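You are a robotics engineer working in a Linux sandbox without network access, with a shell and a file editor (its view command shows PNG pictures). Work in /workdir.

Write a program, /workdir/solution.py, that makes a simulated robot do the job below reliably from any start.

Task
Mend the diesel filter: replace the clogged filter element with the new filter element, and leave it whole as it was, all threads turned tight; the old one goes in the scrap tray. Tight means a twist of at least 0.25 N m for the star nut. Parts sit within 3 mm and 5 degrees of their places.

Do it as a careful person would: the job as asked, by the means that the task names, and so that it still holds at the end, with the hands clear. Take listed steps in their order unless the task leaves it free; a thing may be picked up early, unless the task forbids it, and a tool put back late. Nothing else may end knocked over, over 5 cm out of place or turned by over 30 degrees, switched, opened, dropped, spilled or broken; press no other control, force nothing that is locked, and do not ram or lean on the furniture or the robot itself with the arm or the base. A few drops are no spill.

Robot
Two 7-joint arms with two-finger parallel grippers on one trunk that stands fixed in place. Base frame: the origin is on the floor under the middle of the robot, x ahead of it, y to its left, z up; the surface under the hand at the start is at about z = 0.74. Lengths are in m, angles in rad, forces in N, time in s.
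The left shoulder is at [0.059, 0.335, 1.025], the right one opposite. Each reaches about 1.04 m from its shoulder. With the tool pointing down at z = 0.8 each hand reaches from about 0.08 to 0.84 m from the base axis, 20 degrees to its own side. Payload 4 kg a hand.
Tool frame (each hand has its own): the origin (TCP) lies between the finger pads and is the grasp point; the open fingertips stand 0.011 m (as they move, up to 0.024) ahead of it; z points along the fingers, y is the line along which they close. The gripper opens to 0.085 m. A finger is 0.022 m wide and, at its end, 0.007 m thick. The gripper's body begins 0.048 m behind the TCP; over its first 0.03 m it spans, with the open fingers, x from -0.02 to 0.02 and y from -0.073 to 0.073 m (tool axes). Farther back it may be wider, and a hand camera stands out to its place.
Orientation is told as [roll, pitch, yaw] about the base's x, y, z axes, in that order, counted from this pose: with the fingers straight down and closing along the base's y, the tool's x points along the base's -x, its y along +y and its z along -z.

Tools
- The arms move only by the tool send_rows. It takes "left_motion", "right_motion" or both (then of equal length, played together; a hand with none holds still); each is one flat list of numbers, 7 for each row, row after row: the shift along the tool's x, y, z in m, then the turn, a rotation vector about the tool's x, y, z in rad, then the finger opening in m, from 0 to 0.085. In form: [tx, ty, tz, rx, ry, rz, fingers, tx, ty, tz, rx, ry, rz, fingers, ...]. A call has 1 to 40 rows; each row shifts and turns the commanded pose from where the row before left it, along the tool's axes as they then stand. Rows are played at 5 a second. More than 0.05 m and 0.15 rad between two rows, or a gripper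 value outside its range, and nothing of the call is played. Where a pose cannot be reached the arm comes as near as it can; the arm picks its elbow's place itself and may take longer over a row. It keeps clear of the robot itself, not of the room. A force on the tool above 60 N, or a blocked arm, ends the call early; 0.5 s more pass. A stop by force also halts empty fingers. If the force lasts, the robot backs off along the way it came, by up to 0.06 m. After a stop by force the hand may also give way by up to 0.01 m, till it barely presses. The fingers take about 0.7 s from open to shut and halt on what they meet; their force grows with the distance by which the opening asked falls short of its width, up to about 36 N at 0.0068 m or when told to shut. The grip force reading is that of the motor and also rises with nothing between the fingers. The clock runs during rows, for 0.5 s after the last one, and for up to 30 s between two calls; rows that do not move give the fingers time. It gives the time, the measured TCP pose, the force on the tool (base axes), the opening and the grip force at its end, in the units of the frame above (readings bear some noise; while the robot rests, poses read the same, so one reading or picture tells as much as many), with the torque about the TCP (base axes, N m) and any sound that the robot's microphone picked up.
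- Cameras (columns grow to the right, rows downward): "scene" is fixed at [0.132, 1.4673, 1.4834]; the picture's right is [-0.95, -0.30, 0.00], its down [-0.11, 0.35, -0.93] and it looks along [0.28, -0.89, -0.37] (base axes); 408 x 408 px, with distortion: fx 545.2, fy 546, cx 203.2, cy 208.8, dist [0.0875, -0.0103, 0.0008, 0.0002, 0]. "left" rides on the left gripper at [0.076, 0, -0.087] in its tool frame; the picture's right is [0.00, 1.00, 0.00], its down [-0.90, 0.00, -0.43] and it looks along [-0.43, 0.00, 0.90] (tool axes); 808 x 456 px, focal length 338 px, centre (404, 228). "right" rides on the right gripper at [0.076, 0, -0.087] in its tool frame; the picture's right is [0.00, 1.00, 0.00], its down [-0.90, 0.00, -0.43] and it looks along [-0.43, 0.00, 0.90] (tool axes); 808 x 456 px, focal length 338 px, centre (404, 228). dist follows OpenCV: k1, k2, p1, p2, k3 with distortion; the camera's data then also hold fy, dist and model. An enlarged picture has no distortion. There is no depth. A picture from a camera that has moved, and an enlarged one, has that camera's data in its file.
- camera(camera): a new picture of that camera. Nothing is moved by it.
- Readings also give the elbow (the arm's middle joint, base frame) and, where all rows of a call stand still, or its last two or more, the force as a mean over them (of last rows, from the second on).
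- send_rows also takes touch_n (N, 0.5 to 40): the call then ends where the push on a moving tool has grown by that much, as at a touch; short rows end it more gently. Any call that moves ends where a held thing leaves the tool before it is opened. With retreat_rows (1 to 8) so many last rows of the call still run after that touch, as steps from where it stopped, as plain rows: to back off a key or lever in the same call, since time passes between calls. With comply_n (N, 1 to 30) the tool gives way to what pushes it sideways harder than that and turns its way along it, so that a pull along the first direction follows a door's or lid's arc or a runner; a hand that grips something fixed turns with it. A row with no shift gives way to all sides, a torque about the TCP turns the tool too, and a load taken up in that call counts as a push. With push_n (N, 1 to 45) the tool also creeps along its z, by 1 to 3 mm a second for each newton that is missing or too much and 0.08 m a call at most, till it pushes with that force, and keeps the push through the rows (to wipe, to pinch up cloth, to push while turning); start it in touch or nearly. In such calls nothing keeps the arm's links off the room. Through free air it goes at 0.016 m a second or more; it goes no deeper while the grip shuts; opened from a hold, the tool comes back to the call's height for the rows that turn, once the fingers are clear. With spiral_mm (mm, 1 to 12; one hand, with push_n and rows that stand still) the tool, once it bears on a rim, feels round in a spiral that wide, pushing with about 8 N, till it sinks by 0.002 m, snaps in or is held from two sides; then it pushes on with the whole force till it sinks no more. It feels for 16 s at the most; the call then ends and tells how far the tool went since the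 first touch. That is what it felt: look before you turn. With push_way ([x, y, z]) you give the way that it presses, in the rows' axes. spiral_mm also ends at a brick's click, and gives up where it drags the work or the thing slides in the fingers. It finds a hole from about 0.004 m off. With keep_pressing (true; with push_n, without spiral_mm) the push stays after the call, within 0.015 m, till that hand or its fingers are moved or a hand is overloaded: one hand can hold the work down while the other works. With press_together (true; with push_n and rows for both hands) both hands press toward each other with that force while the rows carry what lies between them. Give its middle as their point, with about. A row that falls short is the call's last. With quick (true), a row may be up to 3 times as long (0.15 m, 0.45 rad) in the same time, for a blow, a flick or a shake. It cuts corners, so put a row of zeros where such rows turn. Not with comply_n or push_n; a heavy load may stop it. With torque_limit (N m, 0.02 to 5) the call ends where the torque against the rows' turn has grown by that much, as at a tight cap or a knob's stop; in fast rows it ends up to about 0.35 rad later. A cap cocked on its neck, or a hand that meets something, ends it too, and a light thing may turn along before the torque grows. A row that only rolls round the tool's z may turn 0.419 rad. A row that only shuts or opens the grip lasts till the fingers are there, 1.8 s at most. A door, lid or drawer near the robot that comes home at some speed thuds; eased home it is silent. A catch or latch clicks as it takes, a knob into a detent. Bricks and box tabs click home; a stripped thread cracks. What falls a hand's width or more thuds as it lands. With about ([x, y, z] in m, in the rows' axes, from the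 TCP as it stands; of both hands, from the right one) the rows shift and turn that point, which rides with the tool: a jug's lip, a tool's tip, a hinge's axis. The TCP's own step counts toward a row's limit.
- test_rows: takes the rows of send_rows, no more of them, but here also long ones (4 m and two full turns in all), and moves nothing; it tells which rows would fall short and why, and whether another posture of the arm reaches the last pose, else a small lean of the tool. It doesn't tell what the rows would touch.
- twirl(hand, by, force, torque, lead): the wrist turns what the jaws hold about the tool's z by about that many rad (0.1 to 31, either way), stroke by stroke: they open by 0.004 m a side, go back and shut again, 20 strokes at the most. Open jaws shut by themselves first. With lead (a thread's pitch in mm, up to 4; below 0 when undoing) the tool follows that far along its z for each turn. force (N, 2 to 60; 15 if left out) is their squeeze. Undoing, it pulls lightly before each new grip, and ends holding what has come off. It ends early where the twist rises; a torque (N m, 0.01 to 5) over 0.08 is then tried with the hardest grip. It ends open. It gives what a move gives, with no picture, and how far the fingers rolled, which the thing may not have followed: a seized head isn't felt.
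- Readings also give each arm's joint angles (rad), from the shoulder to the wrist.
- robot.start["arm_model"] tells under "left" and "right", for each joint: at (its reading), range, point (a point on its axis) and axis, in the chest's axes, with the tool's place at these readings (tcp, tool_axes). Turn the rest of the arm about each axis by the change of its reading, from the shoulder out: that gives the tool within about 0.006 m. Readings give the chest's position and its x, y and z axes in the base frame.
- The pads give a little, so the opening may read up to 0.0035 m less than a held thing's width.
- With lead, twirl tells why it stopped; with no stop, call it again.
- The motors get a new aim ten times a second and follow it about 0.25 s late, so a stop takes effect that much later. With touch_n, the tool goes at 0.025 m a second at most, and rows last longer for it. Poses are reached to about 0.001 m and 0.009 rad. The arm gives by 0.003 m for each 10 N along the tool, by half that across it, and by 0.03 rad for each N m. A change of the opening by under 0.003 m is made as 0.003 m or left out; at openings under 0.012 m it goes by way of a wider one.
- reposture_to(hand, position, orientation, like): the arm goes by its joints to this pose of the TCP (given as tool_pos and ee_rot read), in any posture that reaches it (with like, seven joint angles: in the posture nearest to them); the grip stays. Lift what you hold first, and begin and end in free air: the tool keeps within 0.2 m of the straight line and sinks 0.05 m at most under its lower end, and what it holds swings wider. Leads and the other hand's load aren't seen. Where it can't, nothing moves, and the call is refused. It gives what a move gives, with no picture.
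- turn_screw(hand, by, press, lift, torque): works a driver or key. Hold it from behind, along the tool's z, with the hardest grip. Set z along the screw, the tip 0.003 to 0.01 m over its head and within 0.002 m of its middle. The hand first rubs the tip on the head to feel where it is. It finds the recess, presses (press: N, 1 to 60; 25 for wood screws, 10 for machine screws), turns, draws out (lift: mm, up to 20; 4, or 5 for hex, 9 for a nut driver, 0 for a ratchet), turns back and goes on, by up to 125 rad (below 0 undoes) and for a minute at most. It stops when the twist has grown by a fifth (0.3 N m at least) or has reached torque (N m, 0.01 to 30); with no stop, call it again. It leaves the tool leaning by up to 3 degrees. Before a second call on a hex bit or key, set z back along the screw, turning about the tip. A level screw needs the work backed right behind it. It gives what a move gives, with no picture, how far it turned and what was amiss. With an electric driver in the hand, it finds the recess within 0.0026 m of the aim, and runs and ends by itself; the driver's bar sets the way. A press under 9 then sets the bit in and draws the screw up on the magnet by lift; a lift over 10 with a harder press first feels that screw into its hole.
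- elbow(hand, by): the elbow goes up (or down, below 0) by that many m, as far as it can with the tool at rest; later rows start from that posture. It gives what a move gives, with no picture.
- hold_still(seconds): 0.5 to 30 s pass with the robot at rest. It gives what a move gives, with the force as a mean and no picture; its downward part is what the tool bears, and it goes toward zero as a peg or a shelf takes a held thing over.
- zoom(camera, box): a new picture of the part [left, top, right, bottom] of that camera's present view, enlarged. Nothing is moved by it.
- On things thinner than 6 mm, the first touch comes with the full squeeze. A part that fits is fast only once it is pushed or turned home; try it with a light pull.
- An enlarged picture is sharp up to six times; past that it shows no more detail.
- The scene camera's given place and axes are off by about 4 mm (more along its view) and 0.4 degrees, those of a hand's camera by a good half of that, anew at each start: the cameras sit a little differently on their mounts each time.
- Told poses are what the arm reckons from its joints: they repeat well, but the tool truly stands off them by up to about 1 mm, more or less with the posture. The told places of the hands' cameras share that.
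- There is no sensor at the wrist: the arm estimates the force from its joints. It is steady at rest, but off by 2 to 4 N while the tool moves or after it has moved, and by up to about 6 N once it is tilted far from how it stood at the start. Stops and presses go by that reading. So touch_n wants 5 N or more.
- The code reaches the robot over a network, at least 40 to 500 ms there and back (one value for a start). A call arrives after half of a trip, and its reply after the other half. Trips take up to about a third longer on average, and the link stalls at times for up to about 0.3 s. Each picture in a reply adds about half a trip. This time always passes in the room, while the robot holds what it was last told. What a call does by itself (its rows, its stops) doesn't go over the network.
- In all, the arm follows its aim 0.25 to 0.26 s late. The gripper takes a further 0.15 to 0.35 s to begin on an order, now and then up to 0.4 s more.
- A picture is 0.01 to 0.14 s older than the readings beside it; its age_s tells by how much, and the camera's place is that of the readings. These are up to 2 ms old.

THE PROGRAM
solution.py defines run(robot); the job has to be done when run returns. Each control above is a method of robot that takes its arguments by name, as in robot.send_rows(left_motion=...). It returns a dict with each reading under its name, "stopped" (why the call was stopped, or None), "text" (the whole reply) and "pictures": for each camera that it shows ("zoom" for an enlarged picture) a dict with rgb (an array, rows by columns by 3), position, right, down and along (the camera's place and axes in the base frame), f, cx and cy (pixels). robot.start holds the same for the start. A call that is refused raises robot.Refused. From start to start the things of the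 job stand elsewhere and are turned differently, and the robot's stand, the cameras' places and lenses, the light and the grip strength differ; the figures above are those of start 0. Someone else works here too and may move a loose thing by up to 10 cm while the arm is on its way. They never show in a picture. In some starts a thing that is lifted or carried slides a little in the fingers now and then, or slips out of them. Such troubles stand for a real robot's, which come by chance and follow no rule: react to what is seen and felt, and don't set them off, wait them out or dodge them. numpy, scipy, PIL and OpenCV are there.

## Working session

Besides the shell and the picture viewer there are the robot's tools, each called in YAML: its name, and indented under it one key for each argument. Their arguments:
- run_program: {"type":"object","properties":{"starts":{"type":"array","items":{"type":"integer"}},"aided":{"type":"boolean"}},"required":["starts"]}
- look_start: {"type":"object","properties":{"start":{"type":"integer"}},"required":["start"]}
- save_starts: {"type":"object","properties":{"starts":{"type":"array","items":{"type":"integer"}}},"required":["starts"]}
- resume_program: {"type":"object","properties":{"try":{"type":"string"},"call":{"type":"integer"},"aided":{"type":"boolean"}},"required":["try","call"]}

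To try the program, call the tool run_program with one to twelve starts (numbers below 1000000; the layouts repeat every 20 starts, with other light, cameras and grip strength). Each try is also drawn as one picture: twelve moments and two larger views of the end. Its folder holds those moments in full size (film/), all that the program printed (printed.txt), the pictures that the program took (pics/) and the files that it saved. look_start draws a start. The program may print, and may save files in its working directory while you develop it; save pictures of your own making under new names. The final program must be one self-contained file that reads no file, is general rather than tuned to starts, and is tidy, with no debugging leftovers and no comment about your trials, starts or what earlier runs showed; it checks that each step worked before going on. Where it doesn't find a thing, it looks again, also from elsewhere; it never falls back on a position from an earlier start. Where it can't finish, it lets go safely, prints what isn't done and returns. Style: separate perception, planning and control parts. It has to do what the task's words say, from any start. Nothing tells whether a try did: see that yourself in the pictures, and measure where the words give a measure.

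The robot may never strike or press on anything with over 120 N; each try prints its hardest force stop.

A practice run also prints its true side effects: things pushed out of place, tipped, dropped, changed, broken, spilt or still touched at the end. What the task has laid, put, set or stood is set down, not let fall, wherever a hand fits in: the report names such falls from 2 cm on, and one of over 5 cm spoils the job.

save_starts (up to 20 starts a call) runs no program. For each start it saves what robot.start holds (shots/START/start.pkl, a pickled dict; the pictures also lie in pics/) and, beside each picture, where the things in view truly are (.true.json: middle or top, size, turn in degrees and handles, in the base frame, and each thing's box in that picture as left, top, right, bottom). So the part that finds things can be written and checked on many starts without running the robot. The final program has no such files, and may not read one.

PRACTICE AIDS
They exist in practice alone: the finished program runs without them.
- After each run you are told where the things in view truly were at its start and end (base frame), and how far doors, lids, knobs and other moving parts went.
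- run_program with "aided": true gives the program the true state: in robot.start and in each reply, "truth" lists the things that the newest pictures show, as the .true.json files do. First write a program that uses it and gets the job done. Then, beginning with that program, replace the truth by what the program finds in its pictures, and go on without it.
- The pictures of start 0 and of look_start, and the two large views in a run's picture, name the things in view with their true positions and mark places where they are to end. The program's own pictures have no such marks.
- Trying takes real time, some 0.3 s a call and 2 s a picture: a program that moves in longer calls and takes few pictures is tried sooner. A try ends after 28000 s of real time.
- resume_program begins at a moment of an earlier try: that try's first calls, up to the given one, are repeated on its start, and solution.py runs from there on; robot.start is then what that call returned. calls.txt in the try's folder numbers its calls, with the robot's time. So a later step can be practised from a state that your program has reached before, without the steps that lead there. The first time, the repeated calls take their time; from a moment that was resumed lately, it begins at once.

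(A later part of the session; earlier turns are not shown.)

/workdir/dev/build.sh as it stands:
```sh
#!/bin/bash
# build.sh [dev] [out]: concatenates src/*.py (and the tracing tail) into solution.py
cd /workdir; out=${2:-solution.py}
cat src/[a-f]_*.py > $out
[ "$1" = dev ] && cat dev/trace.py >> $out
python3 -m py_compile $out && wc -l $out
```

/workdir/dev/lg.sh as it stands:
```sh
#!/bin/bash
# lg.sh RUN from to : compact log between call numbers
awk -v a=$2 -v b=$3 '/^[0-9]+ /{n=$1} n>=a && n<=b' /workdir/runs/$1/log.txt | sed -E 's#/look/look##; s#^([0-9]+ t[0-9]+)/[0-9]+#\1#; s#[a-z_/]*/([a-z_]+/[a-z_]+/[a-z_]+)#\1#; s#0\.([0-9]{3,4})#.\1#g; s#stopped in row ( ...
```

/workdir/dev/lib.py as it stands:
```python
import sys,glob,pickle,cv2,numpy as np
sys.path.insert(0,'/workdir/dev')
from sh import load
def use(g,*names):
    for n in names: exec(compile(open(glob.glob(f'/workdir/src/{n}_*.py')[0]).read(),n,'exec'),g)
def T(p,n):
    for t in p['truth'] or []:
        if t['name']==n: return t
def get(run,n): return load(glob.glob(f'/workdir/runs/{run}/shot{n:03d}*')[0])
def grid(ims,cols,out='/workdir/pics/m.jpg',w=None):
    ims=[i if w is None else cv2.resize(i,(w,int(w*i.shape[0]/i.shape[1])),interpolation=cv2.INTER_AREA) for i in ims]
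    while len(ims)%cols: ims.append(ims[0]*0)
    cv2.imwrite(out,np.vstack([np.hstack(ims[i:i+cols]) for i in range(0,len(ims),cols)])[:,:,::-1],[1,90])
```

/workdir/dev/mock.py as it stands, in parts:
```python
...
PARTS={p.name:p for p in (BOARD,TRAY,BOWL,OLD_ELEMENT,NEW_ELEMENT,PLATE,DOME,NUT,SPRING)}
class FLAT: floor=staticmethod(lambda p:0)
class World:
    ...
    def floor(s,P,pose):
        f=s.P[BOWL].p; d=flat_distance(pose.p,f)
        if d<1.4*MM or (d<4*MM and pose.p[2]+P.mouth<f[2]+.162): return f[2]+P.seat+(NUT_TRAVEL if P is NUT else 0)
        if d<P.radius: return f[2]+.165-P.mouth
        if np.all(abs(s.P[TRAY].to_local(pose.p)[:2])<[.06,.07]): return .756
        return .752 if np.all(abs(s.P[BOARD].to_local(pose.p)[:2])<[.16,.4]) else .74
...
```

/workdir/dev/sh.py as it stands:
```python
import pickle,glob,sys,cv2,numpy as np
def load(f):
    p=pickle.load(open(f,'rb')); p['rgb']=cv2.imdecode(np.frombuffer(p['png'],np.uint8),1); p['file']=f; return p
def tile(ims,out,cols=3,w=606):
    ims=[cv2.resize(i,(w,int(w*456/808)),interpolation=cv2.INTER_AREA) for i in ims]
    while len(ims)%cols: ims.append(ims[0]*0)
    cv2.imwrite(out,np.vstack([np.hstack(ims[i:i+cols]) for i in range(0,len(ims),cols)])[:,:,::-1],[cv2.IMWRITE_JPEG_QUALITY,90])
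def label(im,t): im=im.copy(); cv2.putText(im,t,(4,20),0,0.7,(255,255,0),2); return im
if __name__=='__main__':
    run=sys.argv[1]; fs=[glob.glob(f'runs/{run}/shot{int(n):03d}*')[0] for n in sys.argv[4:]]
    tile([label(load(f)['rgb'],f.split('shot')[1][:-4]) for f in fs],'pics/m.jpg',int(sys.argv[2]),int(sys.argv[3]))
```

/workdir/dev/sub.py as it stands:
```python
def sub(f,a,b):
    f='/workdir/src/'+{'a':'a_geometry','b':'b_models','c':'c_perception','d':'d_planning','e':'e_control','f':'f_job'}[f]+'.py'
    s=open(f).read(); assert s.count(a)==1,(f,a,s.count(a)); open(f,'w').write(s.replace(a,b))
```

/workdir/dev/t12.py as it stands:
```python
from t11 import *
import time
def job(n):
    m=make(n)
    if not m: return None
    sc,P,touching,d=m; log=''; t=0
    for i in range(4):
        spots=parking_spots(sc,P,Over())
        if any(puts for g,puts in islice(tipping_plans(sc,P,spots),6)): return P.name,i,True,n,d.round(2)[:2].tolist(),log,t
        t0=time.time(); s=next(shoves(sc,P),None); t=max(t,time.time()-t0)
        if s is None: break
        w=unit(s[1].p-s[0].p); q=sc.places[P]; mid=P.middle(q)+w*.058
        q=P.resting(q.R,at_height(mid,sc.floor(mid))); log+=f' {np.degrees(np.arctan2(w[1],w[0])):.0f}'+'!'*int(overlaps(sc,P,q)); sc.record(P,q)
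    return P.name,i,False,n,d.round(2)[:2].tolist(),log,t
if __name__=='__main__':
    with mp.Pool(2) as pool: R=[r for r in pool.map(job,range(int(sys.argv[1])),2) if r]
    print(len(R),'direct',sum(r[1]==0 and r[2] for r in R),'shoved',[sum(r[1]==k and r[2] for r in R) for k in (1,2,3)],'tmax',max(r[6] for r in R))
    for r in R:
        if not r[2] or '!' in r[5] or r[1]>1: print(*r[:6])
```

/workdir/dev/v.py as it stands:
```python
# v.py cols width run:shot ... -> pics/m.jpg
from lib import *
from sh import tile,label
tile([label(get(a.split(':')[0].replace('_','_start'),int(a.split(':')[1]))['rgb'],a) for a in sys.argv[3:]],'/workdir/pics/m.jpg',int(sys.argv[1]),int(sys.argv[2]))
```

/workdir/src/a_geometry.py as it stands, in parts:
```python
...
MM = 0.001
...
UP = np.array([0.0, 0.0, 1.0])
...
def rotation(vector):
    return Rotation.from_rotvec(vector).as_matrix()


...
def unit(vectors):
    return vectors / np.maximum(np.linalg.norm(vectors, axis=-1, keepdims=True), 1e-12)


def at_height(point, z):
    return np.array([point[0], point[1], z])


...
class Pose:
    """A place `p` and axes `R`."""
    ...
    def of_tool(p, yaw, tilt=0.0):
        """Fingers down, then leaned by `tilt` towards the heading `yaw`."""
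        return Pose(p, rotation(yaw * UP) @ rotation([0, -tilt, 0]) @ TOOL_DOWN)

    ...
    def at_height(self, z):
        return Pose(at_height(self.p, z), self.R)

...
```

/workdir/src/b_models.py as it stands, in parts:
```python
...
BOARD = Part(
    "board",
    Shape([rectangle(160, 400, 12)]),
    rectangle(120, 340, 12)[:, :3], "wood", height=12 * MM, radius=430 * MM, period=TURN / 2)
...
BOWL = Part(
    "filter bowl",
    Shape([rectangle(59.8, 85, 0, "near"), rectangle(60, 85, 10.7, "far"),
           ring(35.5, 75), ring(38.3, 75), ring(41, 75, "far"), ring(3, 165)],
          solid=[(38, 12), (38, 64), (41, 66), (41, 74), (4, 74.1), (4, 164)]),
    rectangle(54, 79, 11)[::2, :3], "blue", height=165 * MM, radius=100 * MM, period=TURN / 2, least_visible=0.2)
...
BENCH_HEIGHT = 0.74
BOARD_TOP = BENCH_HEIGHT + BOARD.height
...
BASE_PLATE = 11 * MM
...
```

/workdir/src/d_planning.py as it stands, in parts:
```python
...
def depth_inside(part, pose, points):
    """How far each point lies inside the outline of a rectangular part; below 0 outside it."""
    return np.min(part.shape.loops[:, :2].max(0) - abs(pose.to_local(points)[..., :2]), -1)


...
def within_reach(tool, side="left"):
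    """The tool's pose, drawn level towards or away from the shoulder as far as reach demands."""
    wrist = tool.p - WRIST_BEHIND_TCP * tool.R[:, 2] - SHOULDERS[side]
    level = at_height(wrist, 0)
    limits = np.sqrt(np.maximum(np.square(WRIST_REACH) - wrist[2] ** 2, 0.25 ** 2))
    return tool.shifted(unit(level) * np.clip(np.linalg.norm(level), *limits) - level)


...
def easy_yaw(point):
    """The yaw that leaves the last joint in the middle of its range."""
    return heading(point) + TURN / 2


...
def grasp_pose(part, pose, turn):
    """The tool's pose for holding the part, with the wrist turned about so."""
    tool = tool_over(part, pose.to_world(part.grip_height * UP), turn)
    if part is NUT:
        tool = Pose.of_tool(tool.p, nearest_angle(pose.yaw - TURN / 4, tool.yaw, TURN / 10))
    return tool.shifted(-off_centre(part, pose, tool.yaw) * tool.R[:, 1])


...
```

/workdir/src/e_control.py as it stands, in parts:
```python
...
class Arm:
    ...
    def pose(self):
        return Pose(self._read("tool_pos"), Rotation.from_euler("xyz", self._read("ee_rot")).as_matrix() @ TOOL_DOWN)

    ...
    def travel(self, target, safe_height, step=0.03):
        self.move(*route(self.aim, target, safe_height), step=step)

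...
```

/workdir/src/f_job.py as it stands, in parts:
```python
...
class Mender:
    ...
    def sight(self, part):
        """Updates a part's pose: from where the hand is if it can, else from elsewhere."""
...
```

```bash
cd /workdir; python3 dev/v.py 3 530 036_70:49 036_70:50 036_70:52 036_77:50 036_77:53 036_77:55; python3 dev/drops.py 23 | cut -c1-170 | tail -70
```

```text
030_75 inj star from -0.14 +0.00 0.96 to -0.113 -0.043 0.752 tilt 180 yaw 133 mended
030_75 NAT star from -0.15 -0.05 0.79 to -0.153 -0.153 0.752 tilt 180 yaw 47 mended
030_76 inj press from +0.07 +0.18 0.88 to +0.063 +0.157 0.769 tilt 150 yaw 31 the spring stuck on the stud. Not done:
030_77 NAT new from -0.06 +0.27 0.98 to -0.114 +0.183 0.773 tilt 83 yaw 35 the new element lies where the hand can
030_78 inj press from -0.16 -0.09 0.79 to -0.160 -0.089 0.740 tilt 0 yaw -108 mended
030_79 inj press from -0.14 +0.12 0.95 to -0.138 +0.120 0.740 tilt 0 yaw -86 the spring lies where the hand can't ta
031_40 inj clogg from -0.01 -0.22 1.02 to +0.085 -0.121 0.780 tilt 90 yaw 67 mended
031_46 inj new from -0.04 +0.28 1.02 to -0.059 +0.272 0.752 tilt 0 yaw -123 the dome lies where the hand can't take
031_46 NAT dome from -0.09 -0.00 1.03 to -0.294 -0.156 0.782 tilt 180 yaw 8 the dome lies where the hand can't take
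031_47 inj dome from -0.10 +0.08 1.02 to -0.213 +0.157 0.777 tilt 97 yaw -119 mended
031_49 inj star from +0.04 +0.18 0.97 to +0.024 +0.181 0.752 tilt 0 yaw -158 mended
031_72 inj star from -0.14 -0.00 0.86 to -0.470 +0.002 0.061 tilt 51 yaw -53 the star nut was not found. Not done: t
031_73 inj star from +0.05 +0.10 0.96 to +0.060 +0.138 0.772 tilt 90 yaw 177 mended
031_74 inj star from -0.00 -0.00 0.96 to -0.137 +0.194 0.755 tilt 52 yaw -143 mended
031_75 inj star from +0.03 +0.18 0.81 to -0.055 +0.238 0.764 tilt 180 yaw 27 mended
031_75 NAT press from +0.04 +0.19 0.95 to +0.044 +0.191 0.752 tilt 0 yaw -66 mended
031_75 NAT star from -0.01 +0.20 1.00 to -0.153 +0.443 0.752 tilt 180 yaw 117 mended
031_75 NAT star from +0.00 +0.18 0.91 to -0.015 +0.148 0.764 tilt 180 yaw 138 mended
031_76 inj press from +0.06 +0.28 0.91 to +0.041 +0.208 0.752 tilt 0 yaw -119 the spring lies where the hand can't ta
031_77 inj press from -0.08 +0.08 0.95 to -0.140 +0.131 0.740 tilt 0 yaw -82 mended
031_77 NAT dome from -0.16 -0.00 0.86 to -0.161 +0.000 0.740 tilt 0 yaw -101 mended
031_78 inj press from +0.04 +0.18 0.95 to +0.024 +0.110 0.752 tilt 0 yaw -79 mended
031_79 inj press from -0.14 +0.12 0.95 to -0.138 +0.120 0.740 tilt 0 yaw -87 the spring isn't between the fingers. N
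032_46 NAT star from +0.01 +0.18 0.81 to -0.019 +0.161 0.767 tilt 46 yaw -56 mended
032_46 NAT press from +0.07 +0.15 0.93 to +0.052 +0.113 0.752 tilt 0 yaw -72 mended
032_46 inj new from -0.04 +0.28 1.02 to -0.048 +0.276 0.752 tilt 0 yaw -124 mended
032_46 NAT star from +0.02 +0.18 0.80 to +0.040 +0.184 0.767 tilt 51 yaw -90 mended
032_50 inj dome from -0.12 +0.00 1.03 to -0.161 +0.001 0.740 tilt 0 yaw -101 mended
032_51 inj dome from +0.05 +0.18 0.91 to +0.049 +0.247 0.752 tilt 0 yaw -74 mended
032_52 inj dome from -0.03 +0.03 1.02 to -0.313 +0.073 0.777 tilt 97 yaw -85 mended
032_53 NAT star from +0.08 +0.17 0.85 to +0.129 +0.095 0.764 tilt 180 yaw 36 the dome was not found. Not done: fit t
032_53 inj dome from -0.16 +0.00 1.02 to -0.107 -0.024 0.781 tilt 122 yaw -87 the dome was not found. Not done: fit t
032_54 inj press from -0.00 +0.00 0.95 to +0.049 +0.096 0.767 tilt 21 yaw -82 mended
032_55 NAT press from -0.00 +0.04 0.95 to +0.006 +0.089 0.777 tilt 68 yaw -83 the pressure plate was not found. Not d
032_56 inj new from +0.00 +0.00 1.02 to -0.189 +0.069 0.767 tilt 90 yaw -99 mended
032_57 inj press from +0.04 +0.16 0.95 to +0.060 +0.095 0.765 tilt 163 yaw -34 mended
032_59 inj clogg from -0.01 -0.15 1.02 to +0.240 -0.140 0.777 tilt 90 yaw -180 the clogged element lies where the hand
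032_76 inj press from +0.06 +0.28 0.91 to +0.064 +0.321 0.752 tilt 0 yaw -63 mended
032_79 inj press from -0.14 +0.12 0.95 to -0.139 +0.120 0.740 tilt 0 yaw -91 mended
033_5001 NAT dome unseen mended
033_5002 NAT dome unseen mended
033_5003 NAT dome unseen mended
033_5005 NAT dome unseen the dome was not found. Not done: fit t
035_53 NAT new from +0.03 +0.14 1.01 to +0.095 +0.105 0.780 tilt 90 yaw 86 the dome lies where the hand can't take
035_53 inj dome from -0.08 +0.00 0.99 to +0.006 -0.116 0.788 tilt 97 yaw 82 the dome lies where the hand can't take
035_55 inj press from -0.00 +0.12 0.95 to +0.015 +0.216 0.776 tilt 90 yaw 168 the spring doesn't stand where the hand
035_59 inj clogg from -0.01 -0.26 0.99 to +0.008 -0.255 0.784 tilt 90 yaw -178 mended
035_60 inj dome from -0.16 +0.00 0.89 to -0.396 -0.375 0.758 tilt 47 yaw -98 the dome was not found. Not done: take 
035_61 inj dome from +0.00 +0.00 1.00 to -0.340 -0.018 0.776 tilt 95 yaw -32 the dome was not found. Not done: fit t
035_62 inj press from +0.09 +0.26 0.91 to +0.075 +0.216 0.752 tilt 0 yaw -66 mended
035_62 NAT clogg from -0.00 -0.00 0.97 to +0.000 +0.000 0.778 tilt 0 yaw -89 mended
035_64 inj star from -0.14 +0.00 0.83 to -0.525 -0.039 0.155 tilt 47 yaw 92 the star nut was not found. Not done: t
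035_65 inj new from -0.03 +0.07 1.01 to -0.083 +0.244 0.780 tilt 90 yaw -170 mended
035_66 inj press from +0.06 +0.18 0.95 to +0.092 +0.248 0.752 tilt 0 yaw -59 mended
035_67 inj dome from -0.16 +0.13 0.86 to +0.007 +0.278 0.789 tilt 97 yaw -34 mended
035_68 inj star from +0.01 +0.03 0.97 to +0.030 +0.096 0.752 tilt 0 yaw 37 mended
035_69 inj press from -0.04 +0.16 0.81 to -0.046 +0.163 0.752 tilt 0 yaw -78 mended
036_53 inj dome from -0.08 +0.00 0.99 to -0.109 -0.064 0.784 tilt 86 yaw -94 mended
036_53 NAT dome from -0.11 -0.06 0.91 to -0.114 -0.135 0.784 tilt 86 yaw 80 mended
036_55 inj press from -0.00 +0.12 0.95 to -0.007 +0.205 0.752 tilt 0 yaw -66 mended
036_69 inj press from -0.04 +0.15 0.80 to -0.038 +0.148 0.752 tilt 0 yaw -79 mended
036_70 inj dome from -0.00 +0.00 0.99 to -0.032 +0.004 0.910 tilt 44 yaw -81 the dome was not found. Not done: fit t
036_71 inj dome from +0.05 +0.18 0.99 to +0.148 +0.244 0.789 tilt 97 yaw -30 mended
036_72 inj new from -0.00 -0.00 1.02 to +0.230 +0.222 0.780 tilt 90 yaw 18 the hand didn't get above the new eleme
036_73 inj clogg from -0.01 -0.20 1.02 to +0.211 +0.136 0.780 tilt 91 yaw -114 mended
036_74 inj press from -0.00 +0.00 0.95 to +0.116 +0.088 0.758 tilt 180 yaw -13 the spring was not found. Not done: see
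036_76 inj press from +0.05 +0.24 0.95 to +0.031 +0.151 0.752 tilt 0 yaw -70 mended
036_77 inj dome from -0.00 +0.00 0.99 to -0.314 -0.056 0.777 tilt 97 yaw -75 the dome was not found. Not done: fit t
036_78 inj new from -0.00 -0.00 1.02 to +0.014 +0.176 0.780 tilt 90 yaw 172 mended
036_79 inj press from -0.14 +0.12 0.83 to -0.212 +0.215 0.740 tilt 0 yaw -73 mended
```

View /workdir/pics/m.jpg

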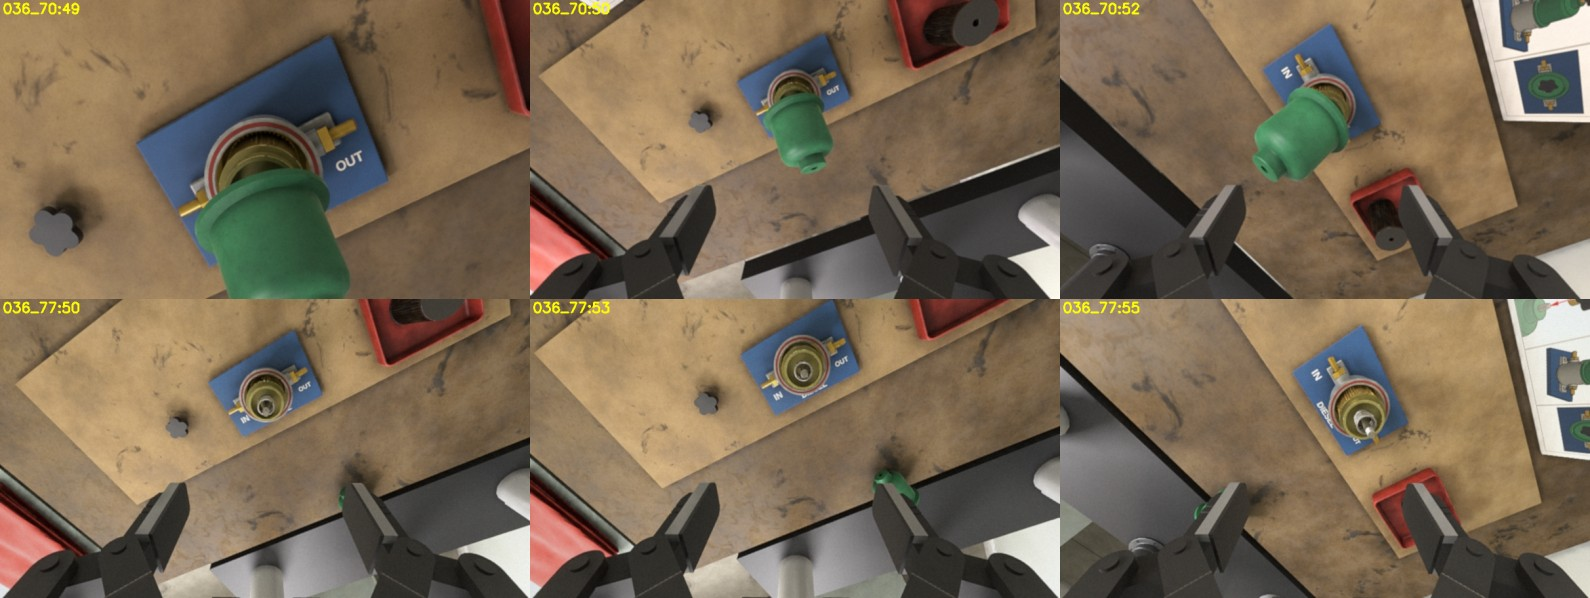

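```bash
cd /workdir; dev/lg.sh 036_start72 128 175 150 | grep -E "camera|zoom|T new|locate new|travel|>>>" | cut -c1-150 | head -70
```

```text
128 t291 carry/travel/move 13  p .6328 .0186 1.0153 r 2.639 F 2.3 -1.1 0.2 Mz 0.21 w .0661 j7 0.07 j13 0.6 0.3 heard: thud
129 t293 carry/travel/move 1  p .6329 .0185 1.0152 r 2.641 F 2.3 -1.2 0.1 Mz 0.21 w 0.0 j7 .068 j13 0.6 0.3
>>> Trying again: a part slipped out of the fingers.
132 t298 follow_filter/travel/move 4  p .5977 .0389 1.0802 r .005 .099 2.632 F 0.8 -1.8 0.1 Mz 0.28 w .0851 j7 .106 j13 0.6 0.3
133 zoom #35 regroup/follow_filter
  T new element .865 .242 0.78 18.0 90
134 t300 tour/travel/move 2  p .5979 .0389 1.0798 r .005 .098 2.632 F 0.8 -1.8 0.2 Mz 0.27 w .0851 j7 .106 j13 0.6 0.3
135 camera #36 regroup/search/scan
136 t304 tour/travel/move 13  p .6220 .0254 1.0299 r -.040 .007 1.134 F 2.4 0.4 1.0 Mz 0.34 w .0851 j7 1.527 j13 0.5 0.0
137 camera #37 regroup/search/scan
138 t312 tour/travel/move 23  p .6219 .0258 1.0302 r .037 .000 -2.145 F 1.7 -0.7 -0.5 Mz 0.19 w .0851 j7 -1.346 j13 0.6 0.5
139 camera #38 regroup/search/scan
140 t318 tour/travel/move 12  p .5005 .1003 1.0807 r 2.648 F 3.4 -1.6 -0.9 Mz 0.28 w .0851 j7 .087 j13 0.6 0.2
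141 camera #39 regroup/search/scan
142 t322 tour/travel/move 12  p .5009 .1006 1.0299 r 1.154 F 2.7 -2.1 1.3 Mz 0.17 w .0851 j7 1.475 j13 0.4 -0.1
143 camera #40 regroup/search/scan
144 t330 tour/travel/move 23  p .5007 .1002 1.0297 r -2.131 F 2.6 0.2 0.9 Mz 0.18 w .0851 j7 -1.264 j13 0.8 0.6
145 camera #41 regroup/search/scan
146 t336 tour/travel/move 12  p .4511 .4012 1.0798 r -2.979 F 3.2 -1.3 -0.8 Mz 0.18 w .0851 j7 0.15 j13 0.2 0.5
147 camera #42 regroup/search/scan
148 t340 tour/travel/move 12  p .4510 .4009 1.0298 r 1.805 F 1.5 0.5 3.0 Mz 0.15 w .0851 j7 1.606 j13 0.1 0.3
149 camera #43 regroup/search/scan
150 t346 tour/travel/move 23  p .4509 .4006 1.0298 r -1.477 F 2.0 -0.5 1.0 Mz 0.17 w .0851 j7 -1.215 j13 0.5 0.9
151 camera #44 regroup/search/scan
152 t352 tour/travel/move 16  p .6618 .2088 1.0794 r .002 .093 2.935 F 1.6 -0.5 -0.5 Mz 0.3 w .0851 j7 .119 j13 0.3 0.3
153 camera #45 regroup/search/scan
154 t357 tour/travel/move 13  p .6877 .2033 1.0298 r -.033 .003 1.429 F 1.1 1.6 1.2 Mz 0.18 w .0851 j7 1.545 j13 0.2 0.1
155 camera #46 regroup/search/scan
  locate new element 0.7s .8504 .2771 .7812 yaw -72.4 lean 89.6 moved 186.7 77.1 4.1 m 80 err -2.4 -3.0 1.5
  locate new element 0.7s .8497 .2768 .7825 yaw -72.2 lean 90.0 moved 189.7 76.8 2.8 m 79 err -3.1 -3.3 2.6
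156 zoom #47 regroup/search/scan
  locate new element 0.9s .8748 .2016 .7810 yaw 108.4 lean 89.1 moved 52.3 -37.4 13.3 m 52 err -2.8 -2.4 1.6
157 t365 sight_stud/travel/move 10  p .6272 .0217 1.0171 r 2.639 F 1.5 0.8 -0.1 Mz 0.05 w .0851 j7 .075 j13 0.6 0.3
158 zoom #48 start_on_stud/sight_stud/sight_filter
159 t368 hover_over/travel/move 11  p .7239 .2906 .9745 r 3.075 F 2.0 -0.1 -0.2 Mz 0.18 w .0851 j7 .099 j13 0.1 0.3
161 zoom #49 hover_over/sight/glance
  locate new element 0.2s NONE near .8748 .2016 .7810 
162 camera #50 hover_over/sight/scan
163 t373 tour/travel/move 6  p .6668 .2363 1.0801 r .000 .434 2.981 F 2.0 -1.3 0.4 Mz 0.21 w .0783 j7 .173 j13 0.4 0.4
164 camera #51 sight/search/scan
  locate new element 0.8s .8741 .2030 .7815 yaw 108.3 lean 88.7 moved 35.5 1.4 16.4 m 62 err -3.5 -1.0 2.4
  locate new element 0.7s .8498 .2791 .7808 yaw -71.5 lean 91.2 moved 15.0 77.4 13.1 m 67 err -2.5 -0.9 -0.0
165 zoom #52 sight/search/scan
  locate new element 1.0s .8737 .2026 .7815 yaw 107.8 lean 90.0 moved 47.4 -38.6 16.4 m 85 err -3.5 -1.3 1.5
  locate new element 1.0s .8742 .2026 .7802 yaw 107.9 lean 89.7 moved 51.7 -38.5 12.5 m 85 err -3.1 -1.3 0.4
  locate new element 0.1s .8490 .2788 .7820 yaw -72.2 lean 89.8 moved -0.8 -0.3 1.2 m 86 err -3.8 -1.3 2.2
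166 t380 hover_over/travel/move 5  p .7165 .2250 .9748 r 2.978 F 2.2 -0.3 0.6 Mz 0.11 w .0783 j7 .094 j13 0.2 0.3
167 zoom #53 hover_over/sight/glance
  locate new element 0.2s NONE near .8490 .2788 .7820 
168 camera #54 hover_over/sight/scan
169 t384 tour/travel/move 6  p .6735 .2919 1.0797 r .000 .381 3.074 F 0.5 -1.2 0.5 Mz 0.32 w .0783 j7 .164 j13 0.3 0.4
170 camera #55 sight/search/scan
  locate new element 0.5s .8786 .2016 .7705 yaw 109.4 lean 85.0 moved 69.6 -77.2 -9.2 m 60 err 0.4 -2.9 -6.0
171 zoom #56 sight/search/scan
  locate new element 0.8s .8752 .2023 .7791 yaw 108.0 lean 89.1 moved 49.8 -36.8 11.4 m 72 err -2.2 -1.6 -0.3
  locate new element 0.1s .8751 .2024 .7794 yaw 108.0 lean 89.3 moved -3.5 0.8 8.9 m 71 err -2.3 -1.6 -0.1
172 t390 hover_over/travel/move 5  p .7249 .2911 .9743 r 3.072 F 2.5 -1.7 0.1 Mz 0.17 w .0783 j7 .101 j13 0.1 0.4
173 zoom #57 hover_over/sight/glance
  locate new element 0.2s NONE near .8752 .2023 .7791 
174 camera #58 hover_over/sight/scan
175 t394 tour/travel/move 6  p .6664 .2366 1.0801 r .002 .431 2.983 F 0.7 -1.0 -0.6 Mz -0.07 w .0783 j7 .168 j13 0.4 0.4
```

```bash
cd /workdir; dev/lg.sh 036_start73 110 175 150 | grep -E "camera|zoom|T clog|locate clog|travel|>>>" | cut -c1-140 | sed -n 18,62p
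```

```text
  locate clogged element 7.1s NONE near .4904 -.2818 .7771 
  locate clogged element 7.0s NONE near .4866 -.2818 .7797 
124 t348 tour/travel/move 12  p .5004 .1005 1.0808 r 2.649 F 0.7 -1.1 1.3 Mz -0.05 w .0851 j7 .164 j13 0.7 0.4
125 camera #33 regroup/search/scan
  locate clogged element 7.7s .5663 -.0637 .7864 yaw -153.3 lean 69.3 moved 102.6 -163.7 9.3 m 17 err -212.5 -137.7 20.5
  locate clogged element 7.2s NONE near .4600 .1000 .7797 
126 t368 tour/travel/move 12  p .5005 .1001 1.0315 r 1.150 F -0.2 -0.7 -0.5 Mz 0.06 w .0851 j7 1.566 j13 0.6 0.1
127 camera #34 regroup/search/scan
  locate clogged element 7.1s NONE near .4637 .1000 .7771 
  locate clogged element 7.0s .7833 .0392 .7815 yaw 155.2 lean 92.9 moved 323.3 -60.8 1.8 m 78 err 1.0 -0.2 -0.5
128 zoom #35 regroup/search/scan
  locate clogged element 0.9s .7100 .0725 .7790 yaw -24.7 lean 87.8 moved 3.0 16.8 -0.7 m 58 err 0.4 0.0 0.5
  locate clogged element 0.1s .7829 .0395 .7818 yaw 155.1 lean 92.1 moved -0.4 0.3 0.3 m 63 err 0.5 0.0 0.3
129 t389 scrap/travel/move 12  p .4130 -.1683 1.0802 r .000 .433 2.182 F -0.2 -1.3 -2.6 Mz 0.14 w .0851 j7 .131 j13 1.1 0.3
130 zoom #36 scrap/sight/glance
131 zoom #37 is_scrapped/sight/glance
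  locate clogged element 0.3s .7841 .0390 .7829 yaw 156.1 lean 90.4 moved 1.2 -0.5 1.1 m 58 err 1.5 -0.8 2.6
132 t395 hover_over/travel/move 22  p .7135 .0698 .9762 r .005 -.551 .311 F 2.1 -4.0 -0.7 Mz 0.33 w .0851 j7 2.129 j13 0.6 0.2
134 zoom #38 hover_over/sight/glance
  locate clogged element 0.6s NONE near .7841 .0390 .7829 
135 camera #39 hover_over/sight/scan
  locate clogged element 1.3s .7088 .0737 .7806 yaw -23.5 lean 90.0 moved -35.4 34.7 12.9 m 45 err -0.5 1.8 0.6
136 zoom #40 hover_over/sight/scan
137 t409 tour/travel/move 25  p .6286 .1020 1.0820 r -.004 .365 2.751 F 1.0 -0.9 -0.1 Mz 0.06 w .0784 j7 .164 j13 0.6 0.4
138 camera #41 sight/search/scan
  locate clogged element 6.6s .7118 .0738 .7716 yaw -25.7 lean 76.4 moved -36.1 34.7 6.4 m 56 err 1.4 2.1 0.9
  locate clogged element 5.6s .7116 .0737 .7779 yaw -23.1 lean 92.2 moved -32.5 34.7 10.2 m 82 err 2.3 1.9 -3.6
139 zoom #42 sight/search/scan
  locate clogged element 0.6s .7837 .0424 .7797 yaw 156.8 lean 89.3 moved 75.3 -15.5 0.0 m 77 err 0.9 2.1 0.2
  locate clogged element 0.1s .7102 .0737 .7802 yaw -23.0 lean 90.8 moved -1.5 -0.0 2.2 m 78 err 1.0 2.0 -0.4
140 t430 hover_over/travel/move 27  p .7809 .0426 .9760 r .005 -.550 .112 F 2.3 -1.7 -1.4 Mz 0.22 w .0784 j7 2.443 j13 0.5 0.1
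141 zoom #43 hover_over/sight/glance
  locate clogged element 0.4s NONE near .7102 .0737 .7802 
142 camera #44 hover_over/sight/scan
143 t440 tour/travel/move 26  p .6293 .1053 1.0811 r -.007 .202 2.754 F 0.5 -1.1 -1.6 Mz 0.15 w .0784 j7 .147 j13 0.6 0.4
144 camera #45 sight/search/scan
  locate clogged element 0.3s .5301 -.0668 .7642 yaw 0.2 lean 6.3 moved -180.1 -140.5 12.2 m 21 err -212.3 -120.3 23.9
  locate clogged element 5.8s NONE near .6739 .0737 .7771 
  locate clogged element 4.7s .7128 .0727 .7778 yaw -24.1 lean 85.3 moved 42.7 -1.0 -1.9 m 48 err 3.4 0.9 1.1
145 zoom #46 sight/search/scan
  locate clogged element 0.9s .7842 .0416 .7800 yaw 156.6 lean 91.9 moved 74.8 -15.3 0.3 m 53 err 1.5 1.4 -1.3
  locate clogged element 0.1s .7103 .0733 .7793 yaw -22.8 lean 91.2 moved -2.6 0.6 1.5 m 71 err 1.1 1.6 -1.5
146 t460 hover_over/travel/move 26  p .7808 .0422 .9760 r .009 -.550 .112 F -0.1 -0.2 -0.2 Mz -0.01 w .0784 j7 2.44 j13 0.5 0.1
147 zoom #47 hover_over/sight/glance
  locate clogged element 0.4s NONE near .7103 .0733 .7798 
```

```bash
cd /workdir; dev/lg.sh 036_start79 150 330 170 | grep -E "T spring|>>>|STOP|stand_up|shove|centre_spring|locate spring.*m [0-9]{2}" | cut -c1-165 | awk 'NR<=75'
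```

```text
151 camera #42 approach/stand_up/free_spots
156 t347 stand_up/travel/move 29  p .3258 .2352 .8522 r .005 .146 .002 F 0.8 0.6 1.9 Mz -0.12 w .0688 j7 3.054 j13 0.5 0.3
159 t355 stand_up/shut_on/set_fingers 1  p .3172 .2356 .7632 r .002 .145 .000 F -1.7 0.3 2.3 Mz -0.24 w .0464 j7 2.69 j13 0.2 -0.2
160 t356 approach/stand_up/move 3  p .3177 .2354 .7826 r .002 .145 .000 F -1.0 -1.4 -0.8 Mz -0.26 w .0464 j7 2.695 j13 0.2 -0.2
161 t365 stand_up/travel/move 40  p .4997 .1842 .8860 r .000 .154 -2.582 F 1.6 -0.7 1.0 Mz 0.0 w .0464 j7 -.972 j13 0.5 0.2
162 t367 stand_up/travel/move 4  p .5001 .1841 .8003 r .000 .154 -2.582 F -0.9 -0.4 1.1 Mz -0.03 w .0464 j7 -.983 j13 0.5 0.2
163 t370 stand_up/lower_to/feel 12 {'touch_n': 6.0} p .5004 .1845 .7750 r .000 .154 -2.582 F 0.3 0.0 2.5 Mz -0.16 w .0464 j7 -.983 j13 0.5 0.2 STOP11 touch
164 t371 stand_up/regroup/set_fingers 1  p .5004 .1845 .7750 r .000 .154 -2.582 F 0.5 0.0 2.0 Mz -0.17 w .0851 j7 -.983 j13 0.5 0.2
165 t373 stand_up/regroup/wait hold_still {'seconds': 1.0} p .5004 .1845 .7750 r .000 .154 -2.582 F 0.6 -0.1 2.0 Mz -0.15 w .0851 j7 -.983 j13 0.5 0.2
168 zoom #44 stand_up/regroup/follow_filter
187 t416 lower_to_seat/lower_to/feel 18 {'touch_n': 6.0} p .5357 .0196 .9255 r 2.559 F -1.1 -1.0 0.9 Mz -0.18 w .0475 j7 -.051 j13 0.5 -0.1 STOP3 touch
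188 t420 lower_to_seat/lower_to/feel 17 {'touch_n': 6.0} p .5356 .0197 .8810 r 2.559 F -2.4 -1.3 1.8 Mz -0.16 w .0475 j7 -.063 j13 0.5 -0.1 STOP17 touch
  locate spring 0.3s .4167 .0968 .7391 yaw -0.0 lean 0.0 moved -118.9 75.9 -23.9 m 19 err 3.7 -2.2 0.1
  locate spring 0.3s .4177 .0961 .7390 yaw -0.0 lean 0.0 moved 1.0 -0.7 -1.0 m 10 err 4.7 -2.9 -0.0
  locate spring 0.5s .4115 .1119 .7496 yaw -87.3 lean 87.5 moved 7.8 15.1 -1.8 m 48 err -0.8 -0.1 -1.8
  locate spring 0.5s .4126 .0886 .7504 yaw -83.9 lean 93.6 moved 8.9 -8.2 -1.0 m 44 err -1.0 2.5 -2.4
  locate spring 0.5s .4120 .1143 .7504 yaw 94.5 lean 87.6 moved 8.3 17.5 -1.0 m 40 err -0.5 2.3 -1.1
  locate spring 0.3s .4131 .1127 .7496 yaw -84.4 lean 93.7 moved 1.6 0.8 -1.3 m 21 err 1.2 0.8 -3.2
204 camera #59 approach/stand_up/free_spots
  locate spring 0.3s .4131 .1131 .7510 yaw -82.2 lean 94.4 moved 0.1 0.4 -1.4 m 26 err 1.6 1.2 -2.0
209 t452 stand_up/travel/move 22  p .4097 .1355 .8490 r -.004 -.451 -1.452 F -3.1 2.3 3.3 Mz 0.06 w .0445 j7 -1.014 j13 0.3 0.1
211 t458 lower_round/lower_to/feel 16 {'touch_n': 6.0} p .4133 .1119 .7692 r -.002 -.451 -1.454 F -4.4 -0.4 1.3 Mz 0.15 w .0445 j7 -.642 j13 0.2 -0.0 STOP16 touch
212 t459 lower_round/lower_to/feel 2 {'touch_n': 6.0} p .4126 .1111 .7693 r .005 -.449 -1.456 F -4.3 -1.2 1.6 Mz 0.22 w .0445 j7 -.627 j13 0.2 -0.0 STOP2 touch
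>>> Trying again: the fingers met something on the way to the spring.
  locate spring 0.3s .4132 .1128 .7521 yaw -82.9 lean 94.8 moved 0.0 -0.3 -0.6 m 23 err 1.4 0.9 -1.0
222 camera #63 approach/stand_up/free_spots
  locate spring 0.3s .4127 .1126 .7504 yaw -81.9 lean 94.7 moved -0.5 -0.2 -2.3 m 18 err 1.1 0.7 -2.6
227 t487 stand_up/travel/move 24  p .4136 .1110 .8525 r .005 .300 1.681 F -1.8 -0.5 1.9 Mz -0.04 w .0445 j7 1.361 j13 0.2 -0.2
229 t493 lower_round/lower_to/feel 16 {'touch_n': 6.0} p .4146 .0934 .7692 r .003 .300 1.679 F -3.1 1.8 2.6 Mz 0.07 w .0445 j7 1.389 j13 0.2 -0.3 STOP16 touch
230 t494 lower_round/lower_to/feel 1 {'touch_n': 6.0} p .4145 .0937 .7691 r -.002 .300 1.679 F -2.7 0.3 2.8 Mz 0.05 w .0445 j7 1.389 j13 0.2 -0.3 STOP1 touch
>>> Trying again: the fingers met something on the way to the spring.
  locate spring 0.3s .4133 .1130 .7522 yaw -80.8 lean 95.7 moved 0.6 0.4 -0.6 m 22 err 1.9 1.2 -1.1
240 camera #67 approach/stand_up/free_spots
  locate spring 0.2s .4133 .1131 .7523 yaw -81.5 lean 95.2 moved 0.0 0.1 -0.7 m 27 err 1.7 1.2 -0.8
244 t517 stand_up/shove/set_fingers 1  p .4190 .0803 .9749 r -2.763 F 0.7 0.3 1.9 Mz -0.01 w 0.0 j7 -.862 j13 0.8 0.3
245 t524 shove/travel/move 30  p .4343 .0672 .8590 r .534 F -1.7 0.6 1.6 Mz -0.13 w 0.0 j7 1.817 j13 0.4 -0.3
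247 t530 lower_round/lower_to/feel 15 {'touch_n': 6.0} p .4344 .0669 .7758 r .534 F -0.6 1.1 4.0 Mz -0.07 w 0.0 j7 1.763 j13 0.5 -0.2 STOP15 touch
248 t531 lower_round/lower_to/feel 2 {'touch_n': 6.0} p .4344 .0669 .7758 r .534 F -0.7 1.2 3.6 Mz -0.13 w 0.0 j7 1.761 j13 0.5 -0.2 STOP2 touch
>>> Trying again: the fingers met something on the way to the spring.
  T spring .403 .114 .751 -175.0 90
  locate spring 0.2s .4024 .1179 .7371 yaw -0.0 lean 0.0 moved -10.9 4.8 -2.9 m 15 err -0.6 3.9 -0.9
  locate spring 0.4s .4024 .1222 .7508 yaw 62.9 lean 76.5 moved 2.1 9.1 -0.6 m 23 err -0.9 -4.4 2.8
  locate spring 0.4s .4020 .1269 .7512 yaw 100.1 lean 90.8 moved 1.7 13.8 -0.2 m 36 err 1.6 0.1 -0.0
  locate spring 0.3s .4045 .1012 .7486 yaw 96.0 lean 90.1 moved 12.9 -13.0 -2.8 m 31 err 0.2 0.1 -2.4
  locate spring 0.3s .4042 .1027 .7486 yaw -70.8 lean 96.7 moved 12.6 -11.5 -2.8 m 14 err -0.9 1.4 -3.9
  locate spring 0.3s .4003 .1288 .7480 yaw 99.8 lean 88.4 moved 8.7 14.7 -3.4 m 17 err -1.0 1.9 -2.6
  locate spring 0.0s .4003 .1297 .7491 yaw 87.6 lean 95.4 moved -1.7 2.8 -2.1 m 19 err -1.1 2.9 -3.1
  locate spring 0.2s .4064 .1021 .7520 yaw 96.6 lean 84.9 moved 1.9 0.9 0.6 m 20 err 2.1 1.0 2.2
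262 camera #74 approach/stand_up/free_spots
  locate spring 0.2s .4047 .1015 .7495 yaw 93.3 lean 89.0 moved -1.7 -0.6 -2.5 m 25 err 1.0 0.5 -1.3
267 t566 stand_up/travel/move 30  p .4016 .1504 .8485 r -.007 -.455 -1.513 F -3.9 0.1 3.3 Mz 0.07 w .0445 j7 -.815 j13 0.5 0.5
270 t574 stand_up/shut_on/set_fingers 1  p .4036 .1240 .7665 r .000 -.457 -1.506 F -2.3 -1.3 3.6 Mz 0.01 w .0223 j7 -0.48 j13 0.4 0.3
271 t575 approach/stand_up/move 4  p .4037 .1241 .7848 r -.003 -.456 -1.506 F -3.0 -1.1 0.5 Mz 0.11 w .0223 j7 -.579 j13 0.5 0.3
272 t585 stand_up/travel/move 40  p .4891 .1930 .9988 r .016 1.060 2.011 F -5.3 0.2 1.1 Mz 0.45 w .0223 j7 2.505 j13 -0.1 0.4
273 t588 stand_up/travel/move 9  p .4907 .1941 .7986 r .014 1.108 1.916 F -7.3 0.3 2.4 Mz 0.6 w .0223 j7 3.06 j13 0.2 0.8
274 t591 stand_up/lower_to/feel 12 {'touch_n': 6.0} p .4909 .1937 .7747 r .014 1.110 1.917 F -6.7 -0.6 1.8 Mz 0.55 w .0223 j7 3.058 j13 0.3 0.9 STOP11 touch
275 t593 stand_up/regroup/set_fingers 1  p .4908 .1938 .7746 r .012 1.110 1.915 F -6.6 -0.7 0.8 Mz 0.59 w .0848 j7 3.06 j13 0.3 0.9
276 t595 stand_up/regroup/wait hold_still {'seconds': 1.0} p .4908 .1938 .7746 r .012 1.110 1.915 F -6.5 -0.8 0.8 Mz 0.58 w .0848 j7 3.06 j13 0.3 0.9
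277 t597 stand_up/regroup/unwind 10  p .4906 .1928 1.0292 r .550 1.016 2.522 F -5.8 -0.7 0.6 Mz 0.59 w .0848 j7 2.203 j13 0.3 0.9
278 t604 stand_up/regroup/unwind reposture_to {'hand': 'left', 'position': [.4909257652330891, .19371224111459523, 1.15], 'orientation': [0, 0, np.float64(2.82545242
280 zoom #76 stand_up/regroup/follow_filter
  T spring .496 .179 .765 -25.0 180
  locate spring 0.3s .4952 .1803 .7531 yaw -0.0 lean 0.0 moved 4.0 -13.2 1.1 m 33 err -0.8 1.3 1.1
  locate spring 0.2s .4953 .1800 .7516 yaw -0.0 lean 0.0 moved 0.0 -0.3 -0.4 m 22 err -0.7 1.0 -0.4
  locate spring 0.0s .4954 .1799 .7524 yaw -0.0 lean 0.0 moved 0.1 -0.4 -0.8 m 23 err -0.6 0.9 0.4
  locate spring 0.1s .4959 .1797 .7534 yaw -0.0 lean 0.0 moved 0.5 -0.3 1.1 m 20 err -0.1 0.7 1.4
  locate spring 0.2s .4974 .1806 .7547 yaw -0.0 lean 0.0 moved 1.5 0.9 1.3 m 30 err 1.4 1.6 2.7
  T spring .532 .019 .941 -39.0 180
  locate spring 0.2s .5353 .0208 .9327 yaw -14.2 lean 1.0 moved 0.8 0.7 1.6 m 19 err 3.5 1.9 4.7
  locate spring 0.0s .5316 .0195 .9245 yaw -14.2 lean 0.5 moved -2.9 -0.6 -1.6 m 15 err -0.4 0.5 -3.5
  locate spring 0.1s .5299 .0194 .9220 yaw -14.2 lean 2.8 moved -4.6 -0.8 0.9 m 14 err -2.2 -0.2 -6.0
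  locate spring 0.0s .5355 .0209 .9327 yaw -14.2 lean 0.1 moved 0.2 0.1 0.1 m 15 err 3.5 1.9 4.7
  T spring .531 .019 .913 -39.0 180
299 t639 lower_to_seat/lower_to/feel 16 {'touch_n': 6.0} p .5339 .0198 .9039 r -2.728 F -0.6 -1.7 2.0 Mz -0.17 w .0229 j7 -.822 j13 0.8 0.3 STOP14 touch
  T spring .531 .019 0.88 -40.0 178
```

```bash
cd /workdir; python3 dev/v.py 3 500 036_73:38 036_73:39 036_73:44 036_72:49 036_72:50 036_72:52
```

```text
(no output)
```

View /workdir/pics/m.jpg

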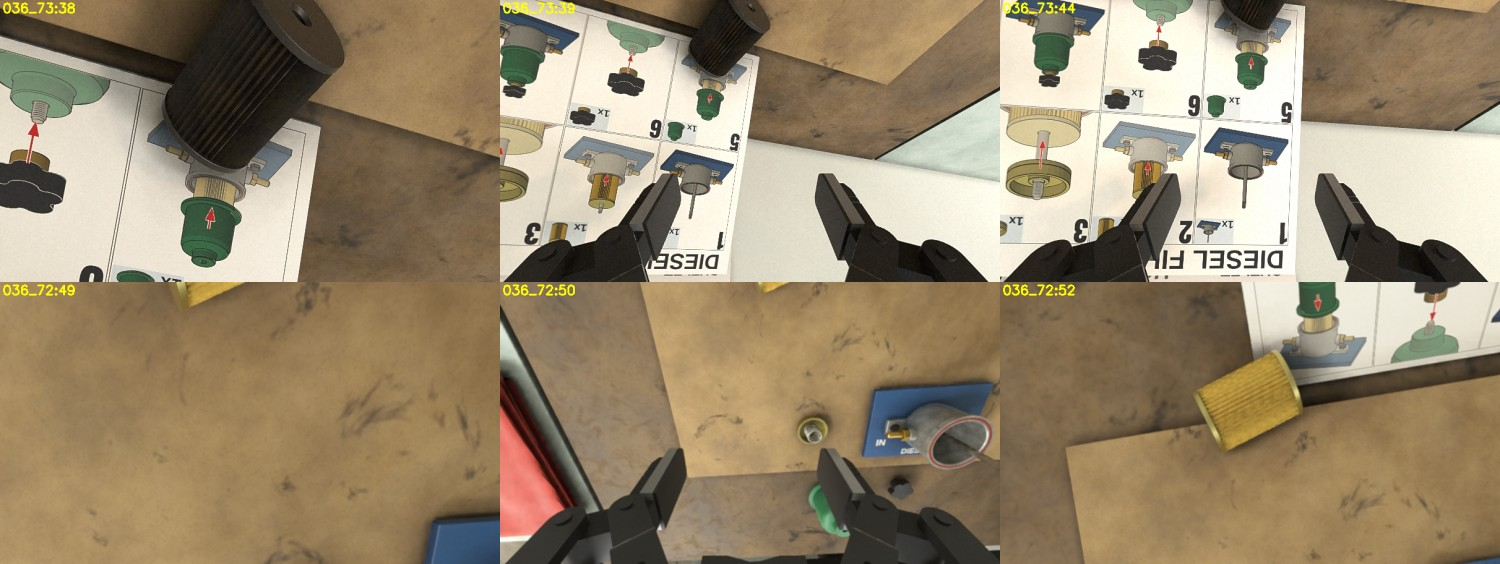

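```bash
cd /workdir/dev; cat > /tmp/ed.py <<'E'
from sub import sub
sub('d','''    def floor(self, points):
        """The height of the bench, the board or the filter's base plate under each point."""
        return (BENCH_HEIGHT + BOARD.height * (depth_inside(BOARD, self.board, points) > 0)
                + BASE_PLATE * (depth_inside(BOWL, self.filter, points) > 0))
''','''    def floor(self, points, margin=0.0):
        """The height of the bench, the board or the filter's base plate under each point, or that near it."""
        return (BENCH_HEIGHT + BOARD.height * (depth_inside(BOARD, self.board, points) > -margin)
                + BASE_PLATE * (depth_inside(BOWL, self.filter, points) > -margin))
''')
sub('d','''    return float(np.min(centres[:, 2] - radii - scene.floor(centres)))''','''    return float(np.min(centres[:, 2] - radii - scene.floor(centres, radii)))''')
sub('d','''def viewpoints(point):
    """Poses from which the hand camera overlooks this place and its surroundings."""
    for turn, height in ((0.0, 1.08), (-1.5, 1.03), (1.5, 1.03)):
        tool = within_reach(Pose.of_tool(at_height(point, height), easy_yaw(point) + turn))
        lean = np.cross(-UP, unit(at_height(point, BOARD_TOP) - tool.p))
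        yield within_reach(Pose(tool.p, rotation(0.8 * lean) @ tool.R))
''','''def overlooking(tool):
    """The tool's pose; where that is out of reach, a nearer one that leans to keep the same place in sight."""
    nearer = within_reach(tool).p
    lean = np.cross(-UP, unit(at_height(tool.p, BOARD_TOP) - nearer))
    return within_reach(Pose(nearer, rotation(0.8 * lean) @ tool.R))


def viewpoints(point):
    """Poses from which the hand camera overlooks this place and its surroundings."""
    for turn, height in ((0.0, 1.08), (-1.5, 1.03), (1.5, 1.03)):
        yield overlooking(Pose.of_tool(at_height(point, height), easy_yaw(point) + turn))
''')
sub('d','''    return [np.array([x, y, BENCH_HEIGHT]) for x, y in ((0.5, 0.1), (0.45, 0.4), (0.7, 0.2), (0.5, -0.2))]''',
'''    places = (0.5, 0.1), (0.45, 0.4), (0.7, 0.2), (0.5, -0.2), (0.32, 0.05)
    return [np.array([x, y, BENCH_HEIGHT]) for x, y in places]''')
sub('d','''def pose_in_hand(part, pose, tool):''','''def hover_pose(part, pose, turn):
    """The tool's pose for a close look at a part that is to be taken."""
    middle = part.middle(pose)
    tool = Pose.of_tool(middle, easy_yaw(middle) + turn) if pose.is_fallen else grasp_pose(part, pose, turn)
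    return overlooking(tool.at_height(0.975))


def pose_in_hand(part, pose, tool):''')
sub('f','''            self.arm.travel(within_reach(grasp_pose(part, expected, turn).at_height(0.975)), self.safe_height)
''','''            self.arm.travel(hover_pose(part, expected, turn), self.safe_height)
''')
sub('f','''            if np.linalg.norm(self.scene.places[part].p - expected.p) < 12 * MM and self.arm.aim.p[2] < 0.98:
                return turn
''','''            pose = self.scene.places[part]
            as_expected = np.linalg.norm(part.middle(pose) - part.middle(expected)) < 12 * MM
            if as_expected and (pose.is_fallen or self.arm.aim.p[2] < 0.98):
                return turn
''')
E
PYTHONPATH=. python3 /tmp/ed.py; sed -i 's/class FLAT: floor=staticmethod(lambda p:0)/class FLAT: floor=staticmethod(lambda p,m=0:0)/' mock.py; grep -n "lambda" t*.py | grep floor | head; time python3 t12.py 240 | cut -c1-120
```

```text
t5.py:21:        q=next(iter(F.ranked(P,F.locate_loose(P,p["tcp"],.25,sc.floor),lambda q:sc.credit(P,q))),None); t0=time.process_time()-t0
212 direct 174 shoved [17, 0, 0] tmax 1.051506757736206
dome 0 False 0 [0.11, -0.27] 
dome 3 False 3 [0.09, 0.06]  -60 -60 -90 -90
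new element 1 False 13 [0.08, 0.04]  -90
clogged element 0 False 26 [0.1, -0.24] 
new element 0 False 55 [-0.09, 0.0] 
new element 1 False 73 [0.02, 0.11]  0
dome 0 False 75 [0.09, -0.04] 
clogged element 0 False 107 [-0.08, 0.0] 
clogged element 0 False 122 [0.1, -0.21] 
dome 0 False 132 [0.12, -0.2] 
new element 0 False 136 [0.11, -0.18] 
new element 0 False 145 [0.06, -0.05] 
clogged element 0 False 149 [-0.08, 0.02] 
new element 1 False 157 [-0.04, 0.08]  -120!
dome 0 False 159 [0.09, -0.01] 
clogged element 1 False 167 [0.04, -0.13]  0
dome 1 False 171 [0.06, -0.12]  30
new element 0 False 184 [0.1, -0.29] 
dome 1 True 189 [0.06, 0.07]  -45!
dome 1 True 195 [-0.08, -0.07]  90!
new element 1 False 217 [-0.05, 0.08]  -120!
new element 1 False 229 [-0.06, -0.05]  105!
clogged element 0 False 239 [0.11, -0.09] 
real	1m56.180s
user	3m22.555s
sys	0m0.351s
```

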